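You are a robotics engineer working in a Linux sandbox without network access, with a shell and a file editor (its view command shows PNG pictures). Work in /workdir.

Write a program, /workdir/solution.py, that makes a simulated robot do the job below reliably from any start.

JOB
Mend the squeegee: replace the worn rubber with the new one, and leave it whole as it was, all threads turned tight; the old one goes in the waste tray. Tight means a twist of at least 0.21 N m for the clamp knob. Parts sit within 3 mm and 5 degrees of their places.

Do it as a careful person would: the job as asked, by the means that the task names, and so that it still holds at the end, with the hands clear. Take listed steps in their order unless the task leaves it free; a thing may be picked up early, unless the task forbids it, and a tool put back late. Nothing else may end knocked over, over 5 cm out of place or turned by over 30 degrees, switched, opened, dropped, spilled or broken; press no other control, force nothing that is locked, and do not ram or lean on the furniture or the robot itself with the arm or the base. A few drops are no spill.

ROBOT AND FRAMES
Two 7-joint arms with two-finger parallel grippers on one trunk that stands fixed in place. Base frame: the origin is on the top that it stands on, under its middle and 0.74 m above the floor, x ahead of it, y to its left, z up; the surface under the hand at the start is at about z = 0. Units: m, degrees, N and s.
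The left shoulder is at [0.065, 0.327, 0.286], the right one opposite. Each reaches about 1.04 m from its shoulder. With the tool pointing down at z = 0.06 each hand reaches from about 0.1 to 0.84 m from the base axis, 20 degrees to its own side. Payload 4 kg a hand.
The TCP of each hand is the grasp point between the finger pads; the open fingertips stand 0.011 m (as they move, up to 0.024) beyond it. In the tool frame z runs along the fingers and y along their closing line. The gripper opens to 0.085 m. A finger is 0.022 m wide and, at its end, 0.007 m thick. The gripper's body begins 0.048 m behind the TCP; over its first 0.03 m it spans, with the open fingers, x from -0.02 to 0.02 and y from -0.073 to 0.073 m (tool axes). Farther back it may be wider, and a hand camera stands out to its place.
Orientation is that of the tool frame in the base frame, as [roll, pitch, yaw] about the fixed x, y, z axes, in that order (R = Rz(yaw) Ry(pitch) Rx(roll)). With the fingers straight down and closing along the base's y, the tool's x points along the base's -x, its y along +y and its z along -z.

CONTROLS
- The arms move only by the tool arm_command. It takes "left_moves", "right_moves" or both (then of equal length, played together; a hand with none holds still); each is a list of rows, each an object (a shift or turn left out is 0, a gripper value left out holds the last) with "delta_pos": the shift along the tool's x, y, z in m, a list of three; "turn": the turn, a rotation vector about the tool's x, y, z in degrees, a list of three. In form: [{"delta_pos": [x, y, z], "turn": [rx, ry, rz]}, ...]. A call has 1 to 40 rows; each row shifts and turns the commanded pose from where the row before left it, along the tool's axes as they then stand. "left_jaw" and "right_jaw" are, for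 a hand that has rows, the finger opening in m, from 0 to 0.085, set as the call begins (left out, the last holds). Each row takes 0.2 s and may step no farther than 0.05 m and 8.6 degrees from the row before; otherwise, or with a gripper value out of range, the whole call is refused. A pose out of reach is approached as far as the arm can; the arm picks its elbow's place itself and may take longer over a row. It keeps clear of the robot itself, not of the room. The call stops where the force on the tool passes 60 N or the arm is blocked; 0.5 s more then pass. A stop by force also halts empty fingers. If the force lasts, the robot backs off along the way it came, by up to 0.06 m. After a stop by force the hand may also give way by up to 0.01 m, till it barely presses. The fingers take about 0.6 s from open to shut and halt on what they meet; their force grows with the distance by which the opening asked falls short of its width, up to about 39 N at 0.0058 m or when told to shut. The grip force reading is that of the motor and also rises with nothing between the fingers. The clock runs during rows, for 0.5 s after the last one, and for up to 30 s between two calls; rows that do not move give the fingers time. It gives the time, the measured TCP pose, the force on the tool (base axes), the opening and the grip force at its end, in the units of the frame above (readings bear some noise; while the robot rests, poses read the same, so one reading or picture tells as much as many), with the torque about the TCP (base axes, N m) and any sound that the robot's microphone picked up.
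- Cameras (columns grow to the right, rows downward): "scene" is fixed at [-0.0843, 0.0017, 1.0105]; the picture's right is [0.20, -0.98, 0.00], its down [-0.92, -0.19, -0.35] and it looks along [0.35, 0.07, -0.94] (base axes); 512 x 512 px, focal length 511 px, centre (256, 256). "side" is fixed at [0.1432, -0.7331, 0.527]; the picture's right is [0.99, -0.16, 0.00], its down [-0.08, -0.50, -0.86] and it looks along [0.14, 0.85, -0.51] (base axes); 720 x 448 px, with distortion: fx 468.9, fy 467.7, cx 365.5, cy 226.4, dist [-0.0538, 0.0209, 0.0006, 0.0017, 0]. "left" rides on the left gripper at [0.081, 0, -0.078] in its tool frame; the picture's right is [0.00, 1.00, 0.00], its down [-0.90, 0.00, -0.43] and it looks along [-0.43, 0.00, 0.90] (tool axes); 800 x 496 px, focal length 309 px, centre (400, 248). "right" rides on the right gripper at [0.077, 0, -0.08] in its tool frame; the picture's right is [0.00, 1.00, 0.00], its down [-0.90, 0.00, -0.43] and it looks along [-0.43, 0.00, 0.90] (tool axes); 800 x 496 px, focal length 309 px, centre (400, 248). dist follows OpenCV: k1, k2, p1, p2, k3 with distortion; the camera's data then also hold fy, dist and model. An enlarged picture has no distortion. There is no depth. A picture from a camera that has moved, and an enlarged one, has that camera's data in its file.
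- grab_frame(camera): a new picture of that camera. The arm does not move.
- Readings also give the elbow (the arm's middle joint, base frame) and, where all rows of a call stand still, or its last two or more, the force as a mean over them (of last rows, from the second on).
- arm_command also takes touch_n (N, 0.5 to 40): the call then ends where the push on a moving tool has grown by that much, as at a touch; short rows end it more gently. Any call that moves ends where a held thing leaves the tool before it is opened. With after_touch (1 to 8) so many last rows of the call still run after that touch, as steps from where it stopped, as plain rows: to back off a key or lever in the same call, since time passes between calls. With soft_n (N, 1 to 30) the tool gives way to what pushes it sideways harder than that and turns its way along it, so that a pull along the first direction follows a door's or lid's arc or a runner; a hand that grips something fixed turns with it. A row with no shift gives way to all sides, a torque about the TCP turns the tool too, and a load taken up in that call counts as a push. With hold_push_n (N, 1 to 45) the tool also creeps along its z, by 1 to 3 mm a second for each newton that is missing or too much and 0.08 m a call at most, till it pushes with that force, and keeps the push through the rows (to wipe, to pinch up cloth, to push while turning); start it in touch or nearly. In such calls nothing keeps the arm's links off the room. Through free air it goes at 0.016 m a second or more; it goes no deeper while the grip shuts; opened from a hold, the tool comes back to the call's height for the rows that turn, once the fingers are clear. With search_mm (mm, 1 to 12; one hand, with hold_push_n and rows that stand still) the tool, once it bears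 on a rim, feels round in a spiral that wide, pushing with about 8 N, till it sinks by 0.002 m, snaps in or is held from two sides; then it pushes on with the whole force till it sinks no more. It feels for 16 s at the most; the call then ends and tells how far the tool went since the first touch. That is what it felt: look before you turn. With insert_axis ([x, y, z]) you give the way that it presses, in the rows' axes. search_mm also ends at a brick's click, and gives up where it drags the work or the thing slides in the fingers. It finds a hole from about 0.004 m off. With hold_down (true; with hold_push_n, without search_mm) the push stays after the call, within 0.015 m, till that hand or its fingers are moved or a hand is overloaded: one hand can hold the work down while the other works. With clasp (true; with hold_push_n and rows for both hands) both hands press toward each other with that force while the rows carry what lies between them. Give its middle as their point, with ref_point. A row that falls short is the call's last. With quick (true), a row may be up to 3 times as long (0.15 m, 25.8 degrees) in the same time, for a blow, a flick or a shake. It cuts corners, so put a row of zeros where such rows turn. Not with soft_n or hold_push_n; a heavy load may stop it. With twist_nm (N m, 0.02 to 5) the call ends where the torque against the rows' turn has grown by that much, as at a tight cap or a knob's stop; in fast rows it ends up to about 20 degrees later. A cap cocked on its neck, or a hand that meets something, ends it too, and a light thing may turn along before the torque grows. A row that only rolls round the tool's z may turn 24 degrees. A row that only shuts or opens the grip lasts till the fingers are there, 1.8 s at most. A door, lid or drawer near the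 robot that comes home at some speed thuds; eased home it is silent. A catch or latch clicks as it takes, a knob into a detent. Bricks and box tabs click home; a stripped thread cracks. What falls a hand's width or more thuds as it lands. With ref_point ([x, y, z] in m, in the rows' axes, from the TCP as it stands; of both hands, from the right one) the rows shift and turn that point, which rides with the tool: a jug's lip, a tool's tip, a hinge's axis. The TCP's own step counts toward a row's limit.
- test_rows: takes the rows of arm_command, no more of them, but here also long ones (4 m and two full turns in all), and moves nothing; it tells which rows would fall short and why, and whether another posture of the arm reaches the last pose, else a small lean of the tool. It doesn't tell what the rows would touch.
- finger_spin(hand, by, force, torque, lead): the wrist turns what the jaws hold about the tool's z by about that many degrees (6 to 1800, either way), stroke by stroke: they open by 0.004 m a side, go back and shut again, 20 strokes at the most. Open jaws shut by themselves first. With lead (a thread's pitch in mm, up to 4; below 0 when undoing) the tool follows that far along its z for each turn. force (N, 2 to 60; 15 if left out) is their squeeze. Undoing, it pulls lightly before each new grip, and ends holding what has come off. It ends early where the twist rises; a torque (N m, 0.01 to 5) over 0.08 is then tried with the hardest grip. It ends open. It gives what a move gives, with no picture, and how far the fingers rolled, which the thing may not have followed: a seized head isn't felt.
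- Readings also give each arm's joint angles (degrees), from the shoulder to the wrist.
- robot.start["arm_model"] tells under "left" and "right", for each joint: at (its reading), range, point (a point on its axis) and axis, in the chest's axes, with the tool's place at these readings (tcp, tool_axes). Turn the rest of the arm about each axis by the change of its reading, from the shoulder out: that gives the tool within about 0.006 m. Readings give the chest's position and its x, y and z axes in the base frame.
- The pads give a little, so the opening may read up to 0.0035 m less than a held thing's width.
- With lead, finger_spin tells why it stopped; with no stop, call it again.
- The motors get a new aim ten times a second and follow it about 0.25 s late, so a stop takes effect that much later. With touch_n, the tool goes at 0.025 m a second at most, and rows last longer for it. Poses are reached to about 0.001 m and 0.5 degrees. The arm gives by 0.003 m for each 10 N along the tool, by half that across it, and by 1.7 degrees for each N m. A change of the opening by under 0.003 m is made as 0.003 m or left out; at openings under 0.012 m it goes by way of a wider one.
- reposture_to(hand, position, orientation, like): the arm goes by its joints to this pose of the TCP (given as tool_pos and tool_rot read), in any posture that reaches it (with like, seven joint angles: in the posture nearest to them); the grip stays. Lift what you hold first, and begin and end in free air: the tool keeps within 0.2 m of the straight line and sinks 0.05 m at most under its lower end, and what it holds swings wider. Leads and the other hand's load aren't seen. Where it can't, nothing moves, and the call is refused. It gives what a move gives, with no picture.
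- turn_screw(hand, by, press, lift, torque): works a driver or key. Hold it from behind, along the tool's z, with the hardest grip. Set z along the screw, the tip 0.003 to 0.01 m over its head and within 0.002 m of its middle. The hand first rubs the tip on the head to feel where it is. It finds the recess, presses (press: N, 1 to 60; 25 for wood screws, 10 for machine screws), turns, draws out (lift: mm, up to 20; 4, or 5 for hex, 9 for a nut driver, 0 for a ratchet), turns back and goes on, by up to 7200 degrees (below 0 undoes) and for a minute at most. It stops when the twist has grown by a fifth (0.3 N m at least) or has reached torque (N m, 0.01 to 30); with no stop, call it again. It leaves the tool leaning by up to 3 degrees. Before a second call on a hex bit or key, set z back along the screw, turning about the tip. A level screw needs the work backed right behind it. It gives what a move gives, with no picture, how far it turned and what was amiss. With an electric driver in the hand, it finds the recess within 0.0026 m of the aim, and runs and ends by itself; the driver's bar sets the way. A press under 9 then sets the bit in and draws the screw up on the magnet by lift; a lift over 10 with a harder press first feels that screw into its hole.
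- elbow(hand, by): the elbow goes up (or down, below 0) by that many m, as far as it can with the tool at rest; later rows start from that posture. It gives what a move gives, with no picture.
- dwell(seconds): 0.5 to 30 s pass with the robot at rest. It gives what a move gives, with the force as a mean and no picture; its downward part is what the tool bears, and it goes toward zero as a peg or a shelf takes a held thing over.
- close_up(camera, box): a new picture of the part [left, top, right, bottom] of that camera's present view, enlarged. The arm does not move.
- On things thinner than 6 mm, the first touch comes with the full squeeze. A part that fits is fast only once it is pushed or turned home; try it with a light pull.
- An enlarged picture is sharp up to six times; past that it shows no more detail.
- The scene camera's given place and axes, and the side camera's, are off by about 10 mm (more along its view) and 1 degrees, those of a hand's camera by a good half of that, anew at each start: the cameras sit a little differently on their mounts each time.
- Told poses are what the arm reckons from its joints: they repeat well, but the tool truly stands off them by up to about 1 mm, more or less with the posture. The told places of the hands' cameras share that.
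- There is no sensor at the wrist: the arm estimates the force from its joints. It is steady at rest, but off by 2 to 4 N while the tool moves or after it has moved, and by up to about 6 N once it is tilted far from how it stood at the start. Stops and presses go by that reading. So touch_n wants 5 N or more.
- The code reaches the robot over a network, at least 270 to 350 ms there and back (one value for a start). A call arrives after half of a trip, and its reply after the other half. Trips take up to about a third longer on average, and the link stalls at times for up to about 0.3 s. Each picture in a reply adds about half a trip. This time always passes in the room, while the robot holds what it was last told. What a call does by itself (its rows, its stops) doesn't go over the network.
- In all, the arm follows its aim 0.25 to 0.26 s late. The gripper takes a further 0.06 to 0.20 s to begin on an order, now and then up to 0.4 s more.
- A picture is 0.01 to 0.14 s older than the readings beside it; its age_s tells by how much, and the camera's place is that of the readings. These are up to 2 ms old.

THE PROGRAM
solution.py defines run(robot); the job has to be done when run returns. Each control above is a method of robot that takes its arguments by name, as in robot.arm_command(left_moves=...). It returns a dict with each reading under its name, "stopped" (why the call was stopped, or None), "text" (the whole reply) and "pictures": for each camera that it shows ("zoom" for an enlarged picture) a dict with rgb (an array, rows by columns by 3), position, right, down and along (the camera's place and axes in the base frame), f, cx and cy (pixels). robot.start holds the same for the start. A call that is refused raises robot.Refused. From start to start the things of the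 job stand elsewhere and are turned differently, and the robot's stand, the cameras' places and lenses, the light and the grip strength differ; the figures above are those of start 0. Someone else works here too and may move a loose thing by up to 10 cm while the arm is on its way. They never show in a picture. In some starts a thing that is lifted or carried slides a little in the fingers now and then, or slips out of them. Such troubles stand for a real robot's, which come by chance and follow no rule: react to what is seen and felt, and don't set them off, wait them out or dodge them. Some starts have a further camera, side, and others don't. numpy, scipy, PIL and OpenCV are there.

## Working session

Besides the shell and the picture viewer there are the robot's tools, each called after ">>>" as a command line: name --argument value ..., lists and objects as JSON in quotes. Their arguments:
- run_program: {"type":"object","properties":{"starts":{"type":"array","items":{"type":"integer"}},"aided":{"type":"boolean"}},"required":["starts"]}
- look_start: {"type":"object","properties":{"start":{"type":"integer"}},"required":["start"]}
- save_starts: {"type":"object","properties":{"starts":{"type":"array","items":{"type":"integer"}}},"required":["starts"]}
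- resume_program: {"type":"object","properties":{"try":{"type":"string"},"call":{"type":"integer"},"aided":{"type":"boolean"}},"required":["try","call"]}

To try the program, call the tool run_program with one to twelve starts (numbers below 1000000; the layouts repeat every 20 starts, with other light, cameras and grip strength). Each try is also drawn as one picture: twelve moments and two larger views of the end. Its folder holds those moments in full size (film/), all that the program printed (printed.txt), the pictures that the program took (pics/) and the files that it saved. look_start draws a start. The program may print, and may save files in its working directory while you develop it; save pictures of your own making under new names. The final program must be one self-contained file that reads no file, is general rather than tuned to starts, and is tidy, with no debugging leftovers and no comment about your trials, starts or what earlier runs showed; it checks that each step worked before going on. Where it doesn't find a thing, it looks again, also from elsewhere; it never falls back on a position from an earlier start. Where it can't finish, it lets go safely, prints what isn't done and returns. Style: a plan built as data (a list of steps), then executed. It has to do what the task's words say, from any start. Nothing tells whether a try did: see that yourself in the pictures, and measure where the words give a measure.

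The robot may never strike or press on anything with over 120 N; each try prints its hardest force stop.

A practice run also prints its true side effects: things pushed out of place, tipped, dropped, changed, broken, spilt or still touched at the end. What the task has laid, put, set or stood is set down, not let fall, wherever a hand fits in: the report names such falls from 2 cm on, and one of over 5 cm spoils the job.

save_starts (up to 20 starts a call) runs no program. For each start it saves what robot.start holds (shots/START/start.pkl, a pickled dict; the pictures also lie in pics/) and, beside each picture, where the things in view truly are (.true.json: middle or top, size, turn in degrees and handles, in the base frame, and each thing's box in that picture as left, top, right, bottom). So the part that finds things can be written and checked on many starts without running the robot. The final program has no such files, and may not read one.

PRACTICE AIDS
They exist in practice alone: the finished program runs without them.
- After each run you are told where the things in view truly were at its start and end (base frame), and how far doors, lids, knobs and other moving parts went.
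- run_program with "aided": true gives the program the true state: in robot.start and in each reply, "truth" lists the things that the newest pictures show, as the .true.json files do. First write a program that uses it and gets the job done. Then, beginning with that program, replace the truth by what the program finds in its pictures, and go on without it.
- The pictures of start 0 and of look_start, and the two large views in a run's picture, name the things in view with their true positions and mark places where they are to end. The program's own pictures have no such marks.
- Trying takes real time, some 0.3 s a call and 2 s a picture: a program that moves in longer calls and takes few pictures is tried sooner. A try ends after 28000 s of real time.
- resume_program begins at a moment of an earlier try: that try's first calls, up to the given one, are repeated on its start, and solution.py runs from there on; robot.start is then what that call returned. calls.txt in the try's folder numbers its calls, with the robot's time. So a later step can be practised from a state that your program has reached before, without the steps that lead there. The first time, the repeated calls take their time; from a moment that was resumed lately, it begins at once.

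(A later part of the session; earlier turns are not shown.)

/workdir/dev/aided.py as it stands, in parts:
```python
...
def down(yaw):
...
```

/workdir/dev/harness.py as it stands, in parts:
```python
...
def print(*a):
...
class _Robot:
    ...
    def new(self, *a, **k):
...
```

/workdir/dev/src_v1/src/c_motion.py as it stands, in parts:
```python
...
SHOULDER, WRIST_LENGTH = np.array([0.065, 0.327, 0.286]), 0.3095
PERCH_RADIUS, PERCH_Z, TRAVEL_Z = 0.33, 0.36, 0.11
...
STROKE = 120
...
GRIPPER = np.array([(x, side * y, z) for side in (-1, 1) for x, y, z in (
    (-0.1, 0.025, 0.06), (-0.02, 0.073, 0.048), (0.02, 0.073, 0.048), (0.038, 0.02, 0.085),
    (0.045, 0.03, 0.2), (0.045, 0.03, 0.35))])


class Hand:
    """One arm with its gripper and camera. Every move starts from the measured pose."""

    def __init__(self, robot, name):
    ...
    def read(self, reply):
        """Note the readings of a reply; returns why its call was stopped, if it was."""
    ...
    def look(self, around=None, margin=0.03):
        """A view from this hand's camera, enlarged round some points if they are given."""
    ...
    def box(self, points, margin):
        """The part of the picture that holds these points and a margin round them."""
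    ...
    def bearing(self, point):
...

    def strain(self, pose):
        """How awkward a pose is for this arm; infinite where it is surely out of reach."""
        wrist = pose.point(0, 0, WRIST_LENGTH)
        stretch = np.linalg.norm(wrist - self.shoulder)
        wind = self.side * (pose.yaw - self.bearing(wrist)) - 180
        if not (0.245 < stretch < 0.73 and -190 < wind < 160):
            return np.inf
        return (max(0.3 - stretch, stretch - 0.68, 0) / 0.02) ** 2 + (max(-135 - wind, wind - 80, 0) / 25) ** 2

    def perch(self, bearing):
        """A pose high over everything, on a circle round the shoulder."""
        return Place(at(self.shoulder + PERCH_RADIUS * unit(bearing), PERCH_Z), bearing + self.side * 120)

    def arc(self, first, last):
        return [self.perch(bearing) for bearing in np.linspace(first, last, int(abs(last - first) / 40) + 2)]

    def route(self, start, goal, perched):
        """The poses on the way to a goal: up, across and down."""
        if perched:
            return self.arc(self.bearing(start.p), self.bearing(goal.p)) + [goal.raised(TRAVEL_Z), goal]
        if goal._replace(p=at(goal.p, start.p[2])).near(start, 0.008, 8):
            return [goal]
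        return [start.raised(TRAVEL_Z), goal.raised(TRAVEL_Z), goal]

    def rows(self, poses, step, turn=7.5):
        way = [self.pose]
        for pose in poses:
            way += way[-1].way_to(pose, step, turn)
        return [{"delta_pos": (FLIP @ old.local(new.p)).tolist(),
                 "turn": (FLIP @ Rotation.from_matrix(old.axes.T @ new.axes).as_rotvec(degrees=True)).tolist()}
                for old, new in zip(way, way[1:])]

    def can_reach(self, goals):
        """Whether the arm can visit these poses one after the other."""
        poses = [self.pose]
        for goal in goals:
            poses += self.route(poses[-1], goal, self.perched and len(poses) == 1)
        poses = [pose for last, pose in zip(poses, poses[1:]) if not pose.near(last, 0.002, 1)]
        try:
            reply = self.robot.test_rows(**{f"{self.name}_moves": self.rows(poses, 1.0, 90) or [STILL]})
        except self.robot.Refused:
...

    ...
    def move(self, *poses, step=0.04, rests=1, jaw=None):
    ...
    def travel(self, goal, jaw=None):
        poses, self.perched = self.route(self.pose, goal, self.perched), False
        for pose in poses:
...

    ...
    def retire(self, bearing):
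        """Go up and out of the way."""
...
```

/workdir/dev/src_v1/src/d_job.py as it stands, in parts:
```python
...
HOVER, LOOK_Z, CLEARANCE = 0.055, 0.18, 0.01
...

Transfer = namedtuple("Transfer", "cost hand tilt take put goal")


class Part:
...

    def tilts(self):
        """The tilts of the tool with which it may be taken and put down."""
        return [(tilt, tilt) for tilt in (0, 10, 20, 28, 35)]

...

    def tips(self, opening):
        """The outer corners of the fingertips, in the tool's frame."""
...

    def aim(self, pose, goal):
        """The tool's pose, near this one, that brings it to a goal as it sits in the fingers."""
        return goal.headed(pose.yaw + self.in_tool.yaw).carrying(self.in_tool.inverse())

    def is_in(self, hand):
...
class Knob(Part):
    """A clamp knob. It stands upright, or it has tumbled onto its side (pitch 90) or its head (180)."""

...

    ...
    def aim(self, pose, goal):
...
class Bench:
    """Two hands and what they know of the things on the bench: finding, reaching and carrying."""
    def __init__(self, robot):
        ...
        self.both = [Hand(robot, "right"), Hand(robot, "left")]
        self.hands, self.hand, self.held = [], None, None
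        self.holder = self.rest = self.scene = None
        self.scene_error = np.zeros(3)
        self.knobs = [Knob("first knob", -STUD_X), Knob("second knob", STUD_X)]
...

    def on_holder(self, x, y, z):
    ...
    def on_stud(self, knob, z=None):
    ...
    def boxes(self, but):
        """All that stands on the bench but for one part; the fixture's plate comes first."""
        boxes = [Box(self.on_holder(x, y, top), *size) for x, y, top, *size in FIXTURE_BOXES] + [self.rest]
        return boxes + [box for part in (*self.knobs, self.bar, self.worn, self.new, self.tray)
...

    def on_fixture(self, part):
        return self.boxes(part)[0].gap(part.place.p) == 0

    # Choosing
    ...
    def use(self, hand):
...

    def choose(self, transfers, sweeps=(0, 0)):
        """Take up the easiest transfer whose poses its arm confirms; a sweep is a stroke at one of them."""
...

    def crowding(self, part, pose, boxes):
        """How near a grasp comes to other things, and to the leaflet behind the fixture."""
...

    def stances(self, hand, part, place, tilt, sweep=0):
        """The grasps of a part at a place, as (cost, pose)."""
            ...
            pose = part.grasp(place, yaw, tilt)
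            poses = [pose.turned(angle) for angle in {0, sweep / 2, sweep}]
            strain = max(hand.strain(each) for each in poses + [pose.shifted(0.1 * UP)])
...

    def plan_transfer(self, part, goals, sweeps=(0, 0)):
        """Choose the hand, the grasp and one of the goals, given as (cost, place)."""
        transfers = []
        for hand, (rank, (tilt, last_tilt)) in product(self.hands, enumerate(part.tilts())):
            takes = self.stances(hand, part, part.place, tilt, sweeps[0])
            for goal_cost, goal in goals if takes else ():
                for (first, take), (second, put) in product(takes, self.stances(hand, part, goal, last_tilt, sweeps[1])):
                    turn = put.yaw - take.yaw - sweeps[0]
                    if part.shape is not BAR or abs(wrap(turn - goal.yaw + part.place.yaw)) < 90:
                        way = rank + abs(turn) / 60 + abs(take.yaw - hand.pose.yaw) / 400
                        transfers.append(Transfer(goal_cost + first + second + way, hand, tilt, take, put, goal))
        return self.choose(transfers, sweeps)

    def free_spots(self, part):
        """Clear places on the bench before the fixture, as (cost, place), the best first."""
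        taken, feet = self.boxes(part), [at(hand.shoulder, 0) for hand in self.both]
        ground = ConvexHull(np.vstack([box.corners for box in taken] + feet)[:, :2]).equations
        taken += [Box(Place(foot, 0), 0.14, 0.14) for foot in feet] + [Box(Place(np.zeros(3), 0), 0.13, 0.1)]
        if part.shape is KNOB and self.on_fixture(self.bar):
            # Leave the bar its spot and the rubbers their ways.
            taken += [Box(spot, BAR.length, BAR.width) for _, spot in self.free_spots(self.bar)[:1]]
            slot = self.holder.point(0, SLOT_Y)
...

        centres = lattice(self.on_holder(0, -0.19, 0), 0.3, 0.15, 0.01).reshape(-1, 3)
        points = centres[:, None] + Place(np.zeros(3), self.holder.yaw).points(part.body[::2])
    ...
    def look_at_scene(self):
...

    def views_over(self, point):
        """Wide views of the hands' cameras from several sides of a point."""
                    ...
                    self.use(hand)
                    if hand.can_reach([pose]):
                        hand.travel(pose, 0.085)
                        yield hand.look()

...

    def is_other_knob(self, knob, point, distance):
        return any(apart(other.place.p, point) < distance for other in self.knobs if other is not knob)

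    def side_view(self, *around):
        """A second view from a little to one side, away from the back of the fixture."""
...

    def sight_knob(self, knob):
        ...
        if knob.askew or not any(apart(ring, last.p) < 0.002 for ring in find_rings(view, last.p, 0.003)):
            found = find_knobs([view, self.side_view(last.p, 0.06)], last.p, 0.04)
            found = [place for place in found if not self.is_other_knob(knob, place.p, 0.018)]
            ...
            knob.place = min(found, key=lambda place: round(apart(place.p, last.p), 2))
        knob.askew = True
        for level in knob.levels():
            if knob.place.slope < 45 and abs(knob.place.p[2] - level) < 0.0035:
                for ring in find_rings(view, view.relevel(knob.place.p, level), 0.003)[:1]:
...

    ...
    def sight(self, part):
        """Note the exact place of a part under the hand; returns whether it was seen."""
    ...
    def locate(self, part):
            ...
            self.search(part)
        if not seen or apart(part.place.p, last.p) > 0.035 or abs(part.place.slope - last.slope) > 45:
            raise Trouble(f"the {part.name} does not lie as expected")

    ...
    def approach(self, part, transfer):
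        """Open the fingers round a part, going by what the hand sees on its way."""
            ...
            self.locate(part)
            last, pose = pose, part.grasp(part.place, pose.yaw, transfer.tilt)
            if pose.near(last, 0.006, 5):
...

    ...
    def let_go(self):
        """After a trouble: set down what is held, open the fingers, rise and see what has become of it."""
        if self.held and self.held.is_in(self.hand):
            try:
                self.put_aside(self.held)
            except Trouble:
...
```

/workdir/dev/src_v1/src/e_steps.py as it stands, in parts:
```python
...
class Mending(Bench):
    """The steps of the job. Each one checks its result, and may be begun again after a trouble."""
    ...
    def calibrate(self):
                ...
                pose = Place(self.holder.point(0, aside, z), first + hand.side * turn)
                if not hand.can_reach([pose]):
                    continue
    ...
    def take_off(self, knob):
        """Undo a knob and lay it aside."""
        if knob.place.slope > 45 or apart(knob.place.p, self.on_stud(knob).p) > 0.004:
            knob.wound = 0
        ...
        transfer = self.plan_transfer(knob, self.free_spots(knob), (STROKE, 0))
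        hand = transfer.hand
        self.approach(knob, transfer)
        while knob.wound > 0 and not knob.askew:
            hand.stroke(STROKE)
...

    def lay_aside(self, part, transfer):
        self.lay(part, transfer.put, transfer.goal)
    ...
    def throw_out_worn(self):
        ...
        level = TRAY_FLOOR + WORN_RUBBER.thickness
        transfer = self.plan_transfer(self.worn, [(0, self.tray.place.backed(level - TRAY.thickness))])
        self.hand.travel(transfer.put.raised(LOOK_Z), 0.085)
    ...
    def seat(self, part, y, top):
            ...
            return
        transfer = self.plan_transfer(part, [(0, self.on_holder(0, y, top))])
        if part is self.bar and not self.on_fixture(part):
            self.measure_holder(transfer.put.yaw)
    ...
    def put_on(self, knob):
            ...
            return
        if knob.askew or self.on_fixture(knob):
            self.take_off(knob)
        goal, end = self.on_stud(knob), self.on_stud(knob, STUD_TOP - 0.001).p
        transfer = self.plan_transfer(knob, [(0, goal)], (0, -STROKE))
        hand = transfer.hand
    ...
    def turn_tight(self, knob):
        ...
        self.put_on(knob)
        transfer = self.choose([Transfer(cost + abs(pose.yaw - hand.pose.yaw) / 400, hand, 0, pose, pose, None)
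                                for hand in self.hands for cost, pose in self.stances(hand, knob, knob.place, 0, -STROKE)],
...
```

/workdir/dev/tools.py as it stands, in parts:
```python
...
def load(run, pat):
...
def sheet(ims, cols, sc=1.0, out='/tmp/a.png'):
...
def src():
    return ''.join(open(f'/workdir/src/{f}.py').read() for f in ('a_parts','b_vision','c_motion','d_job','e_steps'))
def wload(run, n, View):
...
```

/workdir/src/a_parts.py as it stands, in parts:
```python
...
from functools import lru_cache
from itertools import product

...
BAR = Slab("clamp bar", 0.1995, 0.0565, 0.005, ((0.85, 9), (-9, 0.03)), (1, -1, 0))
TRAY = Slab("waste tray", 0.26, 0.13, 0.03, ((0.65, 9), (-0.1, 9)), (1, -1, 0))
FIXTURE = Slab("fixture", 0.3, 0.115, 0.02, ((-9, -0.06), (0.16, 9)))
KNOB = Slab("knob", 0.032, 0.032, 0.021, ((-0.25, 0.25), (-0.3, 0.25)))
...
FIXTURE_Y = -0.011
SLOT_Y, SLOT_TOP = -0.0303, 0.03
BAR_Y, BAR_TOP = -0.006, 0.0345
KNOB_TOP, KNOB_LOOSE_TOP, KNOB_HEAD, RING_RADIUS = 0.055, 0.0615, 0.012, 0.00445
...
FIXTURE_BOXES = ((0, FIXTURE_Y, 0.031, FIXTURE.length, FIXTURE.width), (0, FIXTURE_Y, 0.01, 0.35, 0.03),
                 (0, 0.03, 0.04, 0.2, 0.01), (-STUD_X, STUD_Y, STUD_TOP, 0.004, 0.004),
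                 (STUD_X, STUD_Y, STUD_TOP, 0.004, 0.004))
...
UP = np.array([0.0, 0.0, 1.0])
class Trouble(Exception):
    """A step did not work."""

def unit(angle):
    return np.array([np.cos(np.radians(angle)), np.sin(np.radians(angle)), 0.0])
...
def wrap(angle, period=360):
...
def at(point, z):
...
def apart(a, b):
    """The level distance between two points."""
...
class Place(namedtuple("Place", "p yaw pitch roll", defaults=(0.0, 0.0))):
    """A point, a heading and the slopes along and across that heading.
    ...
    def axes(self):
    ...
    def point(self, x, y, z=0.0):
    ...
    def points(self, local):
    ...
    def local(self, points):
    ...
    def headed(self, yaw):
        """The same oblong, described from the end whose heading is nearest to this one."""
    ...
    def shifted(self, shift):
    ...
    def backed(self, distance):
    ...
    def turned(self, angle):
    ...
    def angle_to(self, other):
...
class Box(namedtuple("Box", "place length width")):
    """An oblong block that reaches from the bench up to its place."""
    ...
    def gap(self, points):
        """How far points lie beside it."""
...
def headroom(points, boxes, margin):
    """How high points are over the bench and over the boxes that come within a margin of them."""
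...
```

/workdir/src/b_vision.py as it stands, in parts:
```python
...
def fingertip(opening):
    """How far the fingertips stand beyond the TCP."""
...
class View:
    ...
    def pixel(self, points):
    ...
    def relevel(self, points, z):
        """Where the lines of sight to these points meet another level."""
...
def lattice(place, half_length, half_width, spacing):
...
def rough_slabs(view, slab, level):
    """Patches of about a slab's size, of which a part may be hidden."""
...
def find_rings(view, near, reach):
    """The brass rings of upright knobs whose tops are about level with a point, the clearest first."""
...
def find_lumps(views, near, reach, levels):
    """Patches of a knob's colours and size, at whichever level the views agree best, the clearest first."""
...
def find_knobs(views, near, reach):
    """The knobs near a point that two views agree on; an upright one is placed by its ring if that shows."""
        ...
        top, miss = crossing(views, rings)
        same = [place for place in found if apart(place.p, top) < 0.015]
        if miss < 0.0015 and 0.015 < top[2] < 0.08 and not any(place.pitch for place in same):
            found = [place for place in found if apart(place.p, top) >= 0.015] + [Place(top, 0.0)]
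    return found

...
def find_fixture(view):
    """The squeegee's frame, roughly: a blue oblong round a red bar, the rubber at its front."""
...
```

View /tmp/a.png

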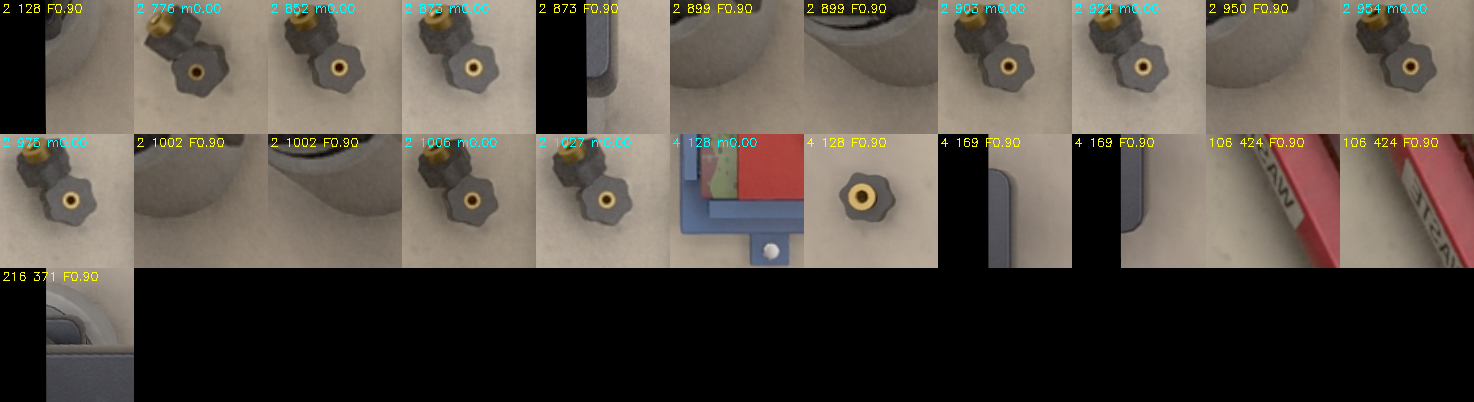

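```bash
cd /workdir && cat > /tmp/ed.py <<'E'
def sub(path, old, new):
    s=open(path).read(); assert s.count(old)==1,(path,old,s.count(old)); open(path,'w').write(s.replace(old,new))
def span(path, first, last, new):
    s=open(path).read(); assert s.count(first)==1,(first,s.count(first)); i=s.index(first); j=s.index(last,i); open(path,'w').write(s[:i]+new+s[j:])
A,B,C,D,E=[f'/workdir/src/{n}.py' for n in ('a_parts','b_vision','c_motion','d_job','e_steps')]
E
python3 - <<'E'
exec(open('/tmp/ed.py').read())
sub(A,"from itertools import product","from itertools import islice, product")
sub(B,'''        same = [place for place in found if apart(place.p, top) < 0.015]
        if miss < 0.0015 and 0.015 < top[2] < 0.08 and not any(place.pitch for place in same):
            found = [place for place in found if apart(place.p, top) >= 0.015] + [Place(top, 0.0)]
''','''        leaning = any(place.pitch and np.linalg.norm(place.p - top) < 0.008 for place in found)
        if miss < 0.0015 and 0.015 < top[2] < 0.08 and not leaning:
            found = [place for place in found if apart(place.p, top) > 0.015] + [Place(top, 0.0)]
''')

# ---- motion
sub(C,'''    (0.045, 0.03, 0.2), (0.045, 0.03, 0.35))])
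''','''    (0.045, 0.03, 0.2), (0.045, 0.03, 0.35))])
WRIST_AXIS = np.array([(0, 0, z) for z in (0.1, 0.2, 0.3)])

# The foot of the scene camera's pole, between the arms.
STAND = Box(Place(0.11 * UP, 0), 0.146, 0.1)
''')
span(C,"    def strain(self, pose):","    def perch(",'''    def strain(self, pose):
        """How awkward a pose is for this arm; infinite where it is out of reach or too near an arm's column."""
        wrist = pose.point(0, 0, WRIST_LENGTH)
        stretch = np.linalg.norm(wrist - self.shoulder)
        wind = self.side * (pose.yaw - self.bearing(wrist)) - 180
        if not (0.245 < stretch < 0.73 and -190 < wind < 160):
            return np.inf
        body, other = pose.points(GRIPPER).T, self.shoulder * [1, -1, 1]
        room = min(apart(body, self.shoulder).min() - 0.05, apart(body, other).min() - 0.06,
                   apart(pose.points(WRIST_AXIS).T, other).min() - 0.12)
        if room < 0:
            return np.inf
        return ((max(0.3 - stretch, stretch - 0.68, 0) / 0.02) ** 2 + (max(-135 - wind, wind - 80, 0) / 25) ** 2
                + (max(0.035 - room, 0) / 0.015) ** 2)

''')
span(C,"    def route(self","    def rows(",'''    def route(self, goal):
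        """The poses on the way to a goal: up, across and down."""
        if self.perched:
            return self.arc(self.bearing(self.pose.p), self.bearing(goal.p)) + [goal.raised(TRAVEL_Z), goal]
        if goal._replace(p=at(goal.p, self.pose.p[2])).near(self.pose, 0.008, 8):
            return [goal]
        return [self.pose.raised(TRAVEL_Z), goal.raised(TRAVEL_Z), goal]

''')
span(C,"    def can_reach(","        poses = [pose for last",'''    def can_reach(self, goal, *further):
        """Whether the arm can travel to a goal, and from there straight on through further poses."""
        poses = [self.pose, *self.route(goal), *further]
''')
sub(C,"self.route(self.pose, goal, self.perched), False","self.route(goal), False")

# ---- handling
sub(D,'''Transfer = namedtuple("Transfer", "cost hand tilt take put goal")
''','''# A way to hold a part: the tool's tilt as it takes it and as it puts it down, and how far off its middle.
Hold = namedtuple("Hold", "cost tilt last_tilt aside")
Transfer = namedtuple("Transfer", "cost hand hold take put goal")
''')
span(D,'''    def tilts(self):
        """The tilts''',"    def tips(",'''    def holds(self, on_bench):
        """The ways to hold it. Away from the fixture, a rubber may also be taken towards one end."""
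        asides = (self.grip.aside, -0.035, -0.07) if on_bench and self.shape is not BAR else (self.grip.aside,)
        return [Hold(tilt / 9 + 2 * rank, tilt, tilt, aside) for tilt in (0, 10, 20, 28, 35) for rank, aside in enumerate(asides)]

    def yaws(self, place, hold):
        return wrap(place.yaw, 180) + np.arange(-360, 361, 180)

    def grasp(self, place, yaw, hold):
        """The tool's pose that takes it at a place."""
        place, lean = place.headed(yaw), np.radians(hold.tilt)
        rise = fingertip(self.grip.width) * np.cos(lean) + 0.011 * np.sin(lean) - self.grip.depth
        return place._replace(p=place.point(-hold.aside, 0, rise), pitch=place.pitch + hold.tilt)

''')
sub(D,'''"""A clamp knob. It stands upright, or it has tumbled onto its side (pitch 90) or its head (180)."""''',
      '''"""A clamp knob. If it has tumbled, its pitch tells how far: 90 is on its side and 180 on its head."""''')
span(D,'''    def tilts(self):
        """A tumbled''',"    def aim(self, pose, goal):\n        return pose.shifted",'''    def holds(self, on_bench):
        """A tumbled knob is rolled over on its way, by a quarter turn at most."""
        if not self.place.pitch:
            return [Hold(tilt / 6, tilt, tilt, 0.0) for tilt in ((0, 20, 35) if on_bench else (0,))]
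        roll = min(self.place.pitch, 90)
        tilts = [(tilt, min(tilt + roll, 65)) for tilt in (-25, -15, -5)]
        return [Hold((roll - high + low) / 7 - low / 15, *pair, 0.0) for low, high in tilts for pair in ((low, high), (high, low))]

    def yaws(self, place, hold):
        if place.pitch % 180:
            return wrap(place.yaw + 180 * (hold.last_tilt > hold.tilt)) + np.arange(-360, 361, 360)
        return np.arange(-400, 401, 20)

    def grasp(self, place, yaw, hold):
        yaw = place.headed(yaw).yaw if place.pitch % 180 else yaw
        beyond = 0.003 if hold.tilt else self.grip.depth - KNOB_HEAD / 2
        return Place(place.point(0, 0, -KNOB_HEAD / 2), yaw, hold.tilt).backed(fingertip(self.grip.width) - beyond)

''')
sub(D,'''        self.hands, self.hand, self.held = [], None, None
''','''        self.hands, self.hand, self.held = [], None, None
        self.chosen, self.setbacks = None, []
''')
sub(D,"for x, y, top, *size in FIXTURE_BOXES] + [self.rest]","for x, y, top, *size in FIXTURE_BOXES] + [self.rest, STAND]")
sub(D,'''    def on_fixture(self, part):
        return self.boxes(part)[0].gap(part.place.p) == 0
''','''    def on_fixture(self, place):
        return Box(self.on_holder(0, FIXTURE_Y, 0), FIXTURE.length, FIXTURE.width).gap(place.p) == 0
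''')
sub(D,'''"""All that stands on the bench but for one part; the fixture's plate comes first."""''','''"""All that stands on the bench but for one part."""''')
span(D,"    def choose(","    def crowding(",'''    def effort(self, transfer):
        """What a transfer costs, with a change of hands and with its likeness to those that went wrong."""
        likeness = sum(max(1 - transfer.take.angle_to(other.take) / 70, 0) for other in self.setbacks
                       if other.hand is transfer.hand and apart(other.take.p, transfer.take.p) < 0.025)
        return transfer.cost + 1.5 * (transfer.hand is not self.hand) + 2 * likeness

    def choose(self, transfers, sweeps=(0, 0)):
        """Take up the easiest transfer whose poses its arm confirms; a sweep is a stroke at one of them."""
        ranked = sorted((t for t in transfers if np.isfinite(t.cost)), key=self.effort)
        for hand in dict.fromkeys(t.hand for t in ranked):
            self.use(hand)
            options = [t for t in ranked if t.hand is hand]
            while options:
                take, put = options[0].take, options[0].put
                taking = [take.backed(HOVER), take, take.turned(sweeps[0])]
                putting = [taking[-1].raised(TRAVEL_Z), put.raised(TRAVEL_Z), put, put.turned(sweeps[1]), put.backed(HOVER)]
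                if hand.can_reach(*taking, *putting):
                    self.chosen = options[0]
                    return self.chosen
                bad = put if hand.can_reach(*taking) else take
                options = [t for t in options if t.take is not bad and t.put is not bad]
        if not self.held:
            self.retire()
        raise OutOfReach("no hand reaches there")

''')
sub(A,'''def unit(angle):''','''class OutOfReach(Trouble):
    """Neither arm can make a move."""


def unit(angle):''')
span(D,"    def stances(","            poses = [pose.turned",'''    def stances(self, hand, part, place, hold, sweep=0):
        """The grasps of a part at a place, as (cost, pose)."""
        found, boxes = [], self.boxes(part)
        for yaw in part.yaws(place, hold):
            pose = part.grasp(place, yaw, hold)
''')
span(D,"    def plan_transfer(","    def free_spots(",'''    def plan_transfer(self, part, goals, sweeps=(0, 0)):
        """Choose the hand, the grasp and one of the goals, given as (cost, place)."""
        transfers = []
        on_bench = not any(self.on_fixture(place) for place in [part.place] + [goal for _, goal in goals])
        for hand, hold in product(self.hands, part.holds(on_bench)):
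            takes = self.stances(hand, part, part.place, hold, sweeps[0])
            for goal_cost, goal in goals if takes else ():
                puts = self.stances(hand, part, goal, hold._replace(tilt=hold.last_tilt), sweeps[1])
                for (first, take), (second, put) in product(takes, puts):
                    turn = put.yaw - take.yaw - sweeps[0]
                    if part.shape is not BAR or abs(wrap(turn - goal.yaw + part.place.yaw)) < 90:
                        way = hold.cost + abs(turn) / 60 + abs(take.yaw - hand.pose.yaw) / 400
                        transfers.append(Transfer(goal_cost + first + second + way, hand, hold, take, put, goal))
        return self.choose(transfers, sweeps)

''')
span(D,"    def free_spots(","        if part.shape is KNOB and self.on_fixture",'''    def free_spots(self, part):
        """Clear places on the bench before and beside the fixture, as (cost, place), the best first."""
        taken, feet = self.boxes(part), [at(hand.shoulder, 0) for hand in self.both]
        # The bench is known to lie between the things that stand on it, and behind them under the leaflet.
        corners = np.vstack([box.corners for box in taken if box is not STAND])
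        ground = ConvexHull(np.vstack([corners, corners + 0.1 * self.holder.axes[:, 1], *feet])[:, :2]).equations
        taken += [Box(Place(foot, 0), 0.14, 0.14) for foot in feet]
''')
sub(D,"if part.shape is KNOB and self.on_fixture(self.bar):","if part.shape is KNOB and self.on_fixture(self.bar.place):")
sub(D,"centres = lattice(self.on_holder(0, -0.19, 0), 0.3, 0.15, 0.01)","centres = lattice(self.on_holder(0, -0.15, 0), 0.42, 0.19, 0.01)")
span(D,"    def views_over(","    def is_other_knob(",'''    def stations(self, point, z):
        """Bring a hand over a point, facing one way after another, and yield it each time."""
        for hand in sorted(self.hands, key=lambda hand: hand is not self.hand):
            poses = [Place(at(point, z), self.holder.yaw + turn) for turn in range(-450, 451, 90)]
            for pose in sorted(poses, key=lambda pose: abs(pose.yaw - hand.pose.yaw)):
                if hand.strain(pose) < 5 and self.intrusion(pose) < 0.01:
                    self.use(hand)
                    if hand.can_reach(pose):
                        hand.travel(pose, 0.085)
                        yield hand

    def wide_views(self, near):
        """Views from over a point, of the whole scene and from before the fixture."""
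        yield from (hand.look() for hand in islice(self.stations(near, 0.22), 3))
        self.retire()
        yield self.look_at_scene()
        yield from (hand.look() for hand in self.stations(self.holder.point(0, -0.1), 0.22))

    def leads(self, part, view, last, reach):
        """The rough places near its last one at which a wide view may show a part, the likeliest first."""
        if part.shape is KNOB:
            near = at(last.p, KNOB.thickness)
            kinds = find_rings(view, near, min(reach, 0.16)), find_lumps([view], near, reach, [KNOB.thickness])
            found = [Place(top, 0.0) for tops in kinds for top in sorted(tops, key=lambda top: apart(top, near))]
            found = [place for place in found if not self.is_other_knob(part, view, place.p)]
            raised = [Place(view.relevel(place.p, KNOB_TOP), 0.0) for place in found]
            found = [high if self.on_fixture(high) else low for low, high in zip(found, raised)]
        else:
            found = sorted((place.headed(last.yaw) for place in rough_slabs(view, part.shape, last.p[2])),
                           key=lambda place: apart(place.p, last.p))
        return [place.shifted(-self.scene_error * (view is self.scene)) for place in found if apart(place.p, last.p) < reach]

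    def spot(self, part, view, reach):
        """Note a part's rough place if a wide view shows it; returns whether it does."""
        for lead in self.leads(part, view, part.place, reach):
            part.place, part.askew = lead, True
            return True
        return False

    def search(self, part, reach=0.25):
        """Find a part, looking from one place after another and then closely at whatever may be it."""
        last, followed = part.place, []
        for view in self.wide_views(last.p):
            for lead in self.leads(part, view, last, reach):
                if all(apart(lead.p, other.p) > 0.02 for other in followed):
                    followed.append(lead)
                    part.place, part.askew = lead, True
                    if any(self.sight(part) for _ in islice(self.stations(lead.p, 0.12 if part.shape is KNOB else LOOK_Z), 3)):
                        return
                    part.place = last
        raise Trouble(f"the {part.name} was not found")

''')
span(D,"    def is_other_knob(","    def side_view(",'''    def is_other_knob(self, knob, view, point):
        """Whether a point lies in the line of sight to the other knob."""
        return any(apart(view.relevel(other.place.p, point[2]), point) < 0.018 for other in self.knobs if other is not knob)

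''')
span(D,"            found = find_knobs([view, self.side","        knob.askew = True\n        for level",'''            found = find_knobs([view, self.side_view(last.p, 0.06)], last.p, 0.045)
            found = [place for place in found if not self.is_other_knob(knob, view, place.p)]
            if not found:
                return False
            knob.place = min(found, key=lambda place: apart(place.p, last.p))
            head = knob.place.point(0, 0, -KNOB_HEAD / 2)
            if apart(head, self.on_stud(knob).p) < 0.005:
                knob.place = Place(head, 0.0).backed(KNOB_HEAD / 2)
''')
sub(D,"if knob.place.slope < 45 and abs(knob.place.p[2] - level) < 0.0035:","if not knob.place.pitch and abs(knob.place.p[2] - level) < 0.0035:")
sub(D,"abs(part.place.slope - last.slope) > 45:","abs(part.place.slope - last.slope) > 35:")
sub(D,"if hand.can_reach([pose]):\n                    hand.travel(pose, 0.085)\n                    tip","if hand.can_reach(pose):\n                    hand.travel(pose, 0.085)\n                    tip")
sub(D,"part.grasp(part.place, pose.yaw, transfer.tilt)","part.grasp(part.place, pose.yaw, transfer.hold)")
span(D,"    def crowding(","    def stances(",'''    def intrusion(self, pose):
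        """How far the hand reaches in behind the fixture, towards the leaflet that stands there."""
        x, y, z = self.holder.local(pose.points(GRIPPER)).T
        return np.max(y[(np.abs(x) < 0.2) & (z < 0.28)] - 0.085, initial=0)

    def crowding(self, part, pose, boxes):
        """How near a grasp comes to other things."""
        if headroom(pose.points(GRIPPER), boxes, 0.008).min() < 0.004:
            return np.inf
        cramped = headroom(pose.points(part.tips(part.grip.opening)), boxes, 0.003).min() < 0
        return (self.intrusion(pose) / 0.01) ** 2 + 6 * cramped

''')
sub(D,'''        if self.held and self.held.is_in(self.hand):
            try:
                self.put_aside''','''        self.setbacks += [self.chosen] if self.chosen else []
        self.chosen = None
        if self.held and self.held.is_in(self.hand):
            try:
                self.put_aside''')

# ---- steps
sub(E,"if not hand.can_reach([pose]):","if not hand.can_reach(pose):")
sub(E,"if knob.place.slope > 45 or apart(","if knob.place.pitch or apart(")
sub(E,'''    def lay_aside(self''','''    def plan_move(self, part, goal, sweeps=(0, 0)):
        """Plan to take a part to a goal; if no hand can do that in one go, first lay it on a free spot."""
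        try:
            return self.plan_transfer(part, [(0, goal)], sweeps)
        except OutOfReach:
            self.clear_away(part)
            return self.plan_transfer(part, [(0, goal)], sweeps)

    def lay_aside(self''')
sub(E,"self.plan_transfer(self.worn, [(0, self.tray.place.backed(level - TRAY.thickness))])","self.plan_move(self.worn, self.tray.place.backed(level - TRAY.thickness))")
sub(E,"self.plan_transfer(part, [(0, self.on_holder(0, y, top))])","self.plan_move(part, self.on_holder(0, y, top))")
sub(E,"not self.on_fixture(part):","not self.on_fixture(part.place):")
sub(E,"self.on_fixture(knob):","self.on_fixture(knob.place):")
sub(E,"self.plan_transfer(knob, [(0, goal)], (0, -STROKE))","self.plan_move(knob, goal, (0, -STROKE))")
span(E,"        transfer = self.choose([Transfer(cost + abs(pose.yaw","        hand = transfer.hand\n        self.approach(knob, transfer)\n        if knob.askew",'''        transfer = self.plan_transfer(knob, [(0, knob.place)], (-STROKE, 0))
''')
E
cat > dev/t6.py <<'E'
from tools import *
import json, time, sys
exec(src())
np.set_printoptions(precision=2,suppress=True,linewidth=170)
class Mock:
    Refused=KeyError
    def __init__(s,d): s.start=d
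    def grab_frame(s,camera): return s.start
Hand.can_reach=lambda s,*p:True
Bench.retire=lambda s:None
def setup(s):
    d=pickle.load(open(f'../shots/{s}/start.pkl','rb')); T={t['name']:t for f in glob.glob(f'../shots/{s}/pics/*.true.json') for t in json.load(open(f))['things']}
    j=Mending(Mock(d)); h=T['squeegee holder']; j.holder=Place(at(h['centre'],0),h['yaw']); j.look_at_scene(); j.scene_error=find_fixture(j.scene).p-j.holder.p
    j.hands=[hand for hand in j.both if j.holder.local(hand.shoulder)[1]<0.1]
    for hand in j.both: hand.pose=hand.perch(hand.side*75)
    for k in j.knobs: k.place=j.on_stud(k)
    j.bar.place=j.on_holder(0,BAR_Y,BAR_TOP); j.worn.place=j.on_holder(0,SLOT_Y,SLOT_TOP)
    j.new.place=Place(at(T['new rubber']['centre'],.024),T['new rubber']['yaw']); j.rest=Box(j.new.place.backed(-.01),.17,.07); j.tray.place=Place(at(T['waste']['top'],.03),T['waste']['yaw'])
    j.out=[]
    def note(t,part):
        j.out.append(f"{t.hand.name[0]}{t.cost:.1f}({t.take.yaw:.0f}>{t.put.yaw:.0f}/{t.take.pitch:.0f}{'' if t.hold.aside>=0 else '@%.0f'%(t.hold.aside*1e3)})"); t.hand.pose=t.put; part.place=t.goal
    def clear_away(part): j.out.append('VIA'); note(j.plan_transfer(part,j.free_spots(part)),part)
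    j.note=note; j.clear_away=clear_away
    return j,d
if __name__=='__main__':
  ims=[]
  for s in range(20):
    j,d=setup(s); note=j.note; im=d['pictures']['scene']['rgb'].copy(); t0=time.time()
    def draw(box,col): cv2.polylines(im,[j.scene.pixel(box.corners[[0,1,3,2]]+j.scene_error).astype(np.int32)],True,col,1)
    try:
        for part,sw in ((j.knobs[0],(120,0)),(j.knobs[1],(120,0)),(j.bar,(0,0))):
            t=j.plan_transfer(part,j.free_spots(part),sw); note(t,part); part.wound=0; draw(part.boxes()[0],(255,255,0))
        note(j.plan_move(j.worn,j.tray.place.backed(-.016)),j.worn)
        for c,sp in j.free_spots(j.new)[:2]: draw(Box(sp,.2,.05),(0,255,255))
        note(j.plan_move(j.new,j.on_holder(0,SLOT_Y,SLOT_TOP)),j.new)
        note(j.plan_move(j.bar,j.on_holder(0,BAR_Y,BAR_TOP)),j.bar)
        for k in j.knobs:
            note(j.plan_move(k,j.on_stud(k),(0,-120)),k); note(j.plan_transfer(k,[(0,k.place)],(-120,0)),k)
    except Trouble as e: j.out.append(str(e))
    print(s,*j.out,round(time.time()-t0,1)); ims.append(im[60:])
  sheet(ims,5,0.75)
E
cd dev && python3 t6.py
```

```text
0 r3.2(-120>0/0) r3.1(-120>0/0) r2.1(-90>-90/0) l12.4(90>100/0) r10.2(-66>-90/20) r0.0(-90>-90/0) r0.2(0>0/0) r0.0(0>-120/0) r0.4(0>0/0) r0.0(0>-120/0) 1.8
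1 r2.6(-120>0/0) r3.7(-120>20/0) r2.1(-90>-90/0) r12.3(-90>-109/0) r7.5(-113>-90/10) r0.0(-90>-90/0) r0.2(0>0/0) r0.0(0>-120/0) r0.7(20>0/0) r0.0(0>-120/0) 1.8
2 r3.2(-120>0/0) r3.9(-120>0/0) r2.1(-90>-90/0) r12.1(-90>-85/0) r6.5(-112>-90/0) r0.0(-90>-90/0) r0.2(0>0/0) r0.0(0>-120/0) r1.5(0>0/0) r0.0(0>-120/0) 1.8
3 r2.7(-120>0/0) r3.2(-120>0/0) r2.1(-90>-90/0) l12.4(90>84/0) l7.9(101>90/10) l0.2(90>90/0) r0.2(0>0/0) r0.0(0>-120/0) r0.6(0>0/0) r0.0(0>-120/0) 1.8
4 r2.6(-120>0/0) r3.8(-120>-20/0) r2.0(-90>-90/0) r15.0(-90>-58/20) l6.8(126>90/0) l0.0(90>90/0) l0.3(120>120/0) l0.0(120>0/0) l1.6(80>100/0) l0.1(120>0/0) 2.0
5 r2.6(-120>0/0) r3.7(-120>20/0) r2.1(-90>-90/0) l13.7(90>71/10) l7.6(68>90/10) l0.0(90>90/0) r0.2(0>0/0) r0.0(0>-120/0) r0.7(20>0/0) r0.0(0>-120/0) 1.9
6 r3.0(-120>0/0) r2.9(-120>0/0) r2.1(-90>-90/0) l12.7(90>63/0) l8.9(61>90/20) l0.0(90>90/0) r0.2(0>0/0) r0.0(0>-120/0) r0.3(0>0/0) r0.0(0>-120/0) 1.9
7 r5.5(-260>-140/0) r8.3(-260>-140/0) r2.1(-180>-180/0) r19.8(-180>-203/35) r6.2(-170>-180/0) r0.0(-180>-180/0) r2.8(-140>-140/0) r3.4(-140>-220/0) r4.0(-140>-140/0) r7.7(-140>-240/0) 1.6
8 r2.7(-120>0/0) r3.3(-120>0/0) r2.5(-90>-90/0) l12.6(90>109/0) l8.5(65>90/10) l0.0(90>90/0) r0.2(0>0/0) r0.0(0>-120/0) r0.3(0>0/0) r0.0(0>-120/0) 1.9
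9 r2.8(-120>0/0) r3.4(-120>-20/0) r2.0(-90>-90/0) l12.4(90>101/0) r6.3(-104>-90/0) r0.0(-90>-90/0) r0.2(0>0/0) r0.0(0>-120/0) r0.7(-20>0/0) r0.0(0>-120/0) 1.8
10 r2.6(-120>0/0) r3.3(-120>-20/0) r2.0(-90>-90/0) l15.1(90>89/0) r6.3(-82>-90/0) r0.0(-90>-90/0) r0.2(0>0/0) r0.0(0>-120/0) r0.6(-20>0/0) r0.0(0>-120/0) 1.7
11 r2.8(-120>0/0) l2.9(0>120/0) l1.9(90>90/0) r12.4(-90>-78/0) r6.2(-99>-90/0) r0.0(-90>-90/0) r0.2(0>0/0) r0.0(0>-120/0) l0.1(120>120/0) l0.0(120>0/0) 1.7
12 r2.6(-120>0/0) r4.5(-120>-20/0) r2.0(-90>-90/0) r14.3(-90>-87/20) r6.9(-127>-90/0) r0.0(-90>-90/0) r0.2(0>0/0) r0.0(0>-120/0) r1.8(-20>0/0) r0.4(0>-120/0) 1.6
13 r2.8(-120>0/0) r3.9(-120>0/0) l2.2(90>90/0) l13.5(90>79/10) r8.9(-96>-90/0) l0.0(90>90/0) l0.4(100>100/0) l0.1(120>0/0) r0.2(0>0/0) r0.0(0>-120/0) 1.6
14 r2.8(-120>0/0) l2.5(0>120/0) no hand reaches there 1.1
15 r2.8(-120>0/0) l2.9(0>120/0) l1.9(90>90/0) r12.8(-90>-57/0) r6.4(-70>-90/0) r0.0(-90>-90/0) r0.2(0>0/0) r0.0(0>-120/0) l0.1(120>120/0) l0.0(120>0/0) 1.8
16 r2.8(-120>0/0) r4.1(-100>20/0) r2.2(-90>-90/0) r14.0(-90>-122/0) VIA r13.1(-92>-90/35@-70) r8.6(-90>-90/20) r0.0(-90>-90/0) r0.2(0>0/0) r0.0(0>-120/0) l0.2(120>120/0) l0.0(120>0/0) 2.1
17 r2.6(-120>0/0) r3.6(-120>-20/0) r2.0(-90>-90/0) l14.4(90>96/10) r6.2(-77>-90/0) r0.0(-90>-90/0) r0.2(0>0/0) r0.0(0>-120/0) r0.9(-20>0/0) r0.0(0>-120/0) 1.7
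18 r2.6(-120>0/0) l2.9(0>120/0) l1.9(90>90/0) r12.8(-90>-58/0) r7.2(-86>-90/10) r0.0(-90>-90/0) r0.2(0>0/0) r0.0(0>-120/0) l0.1(120>120/0) l0.0(120>0/0) 1.7
19 r2.9(-120>0/0) r3.8(-120>-20/0) r2.0(-90>-90/0) l12.6(90>109/0) l6.8(61>90/0) l0.0(90>90/0) l0.4(100>120/0) l0.0(120>0/0) l1.6(80>100/0) l0.1(120>0/0) 1.9
```

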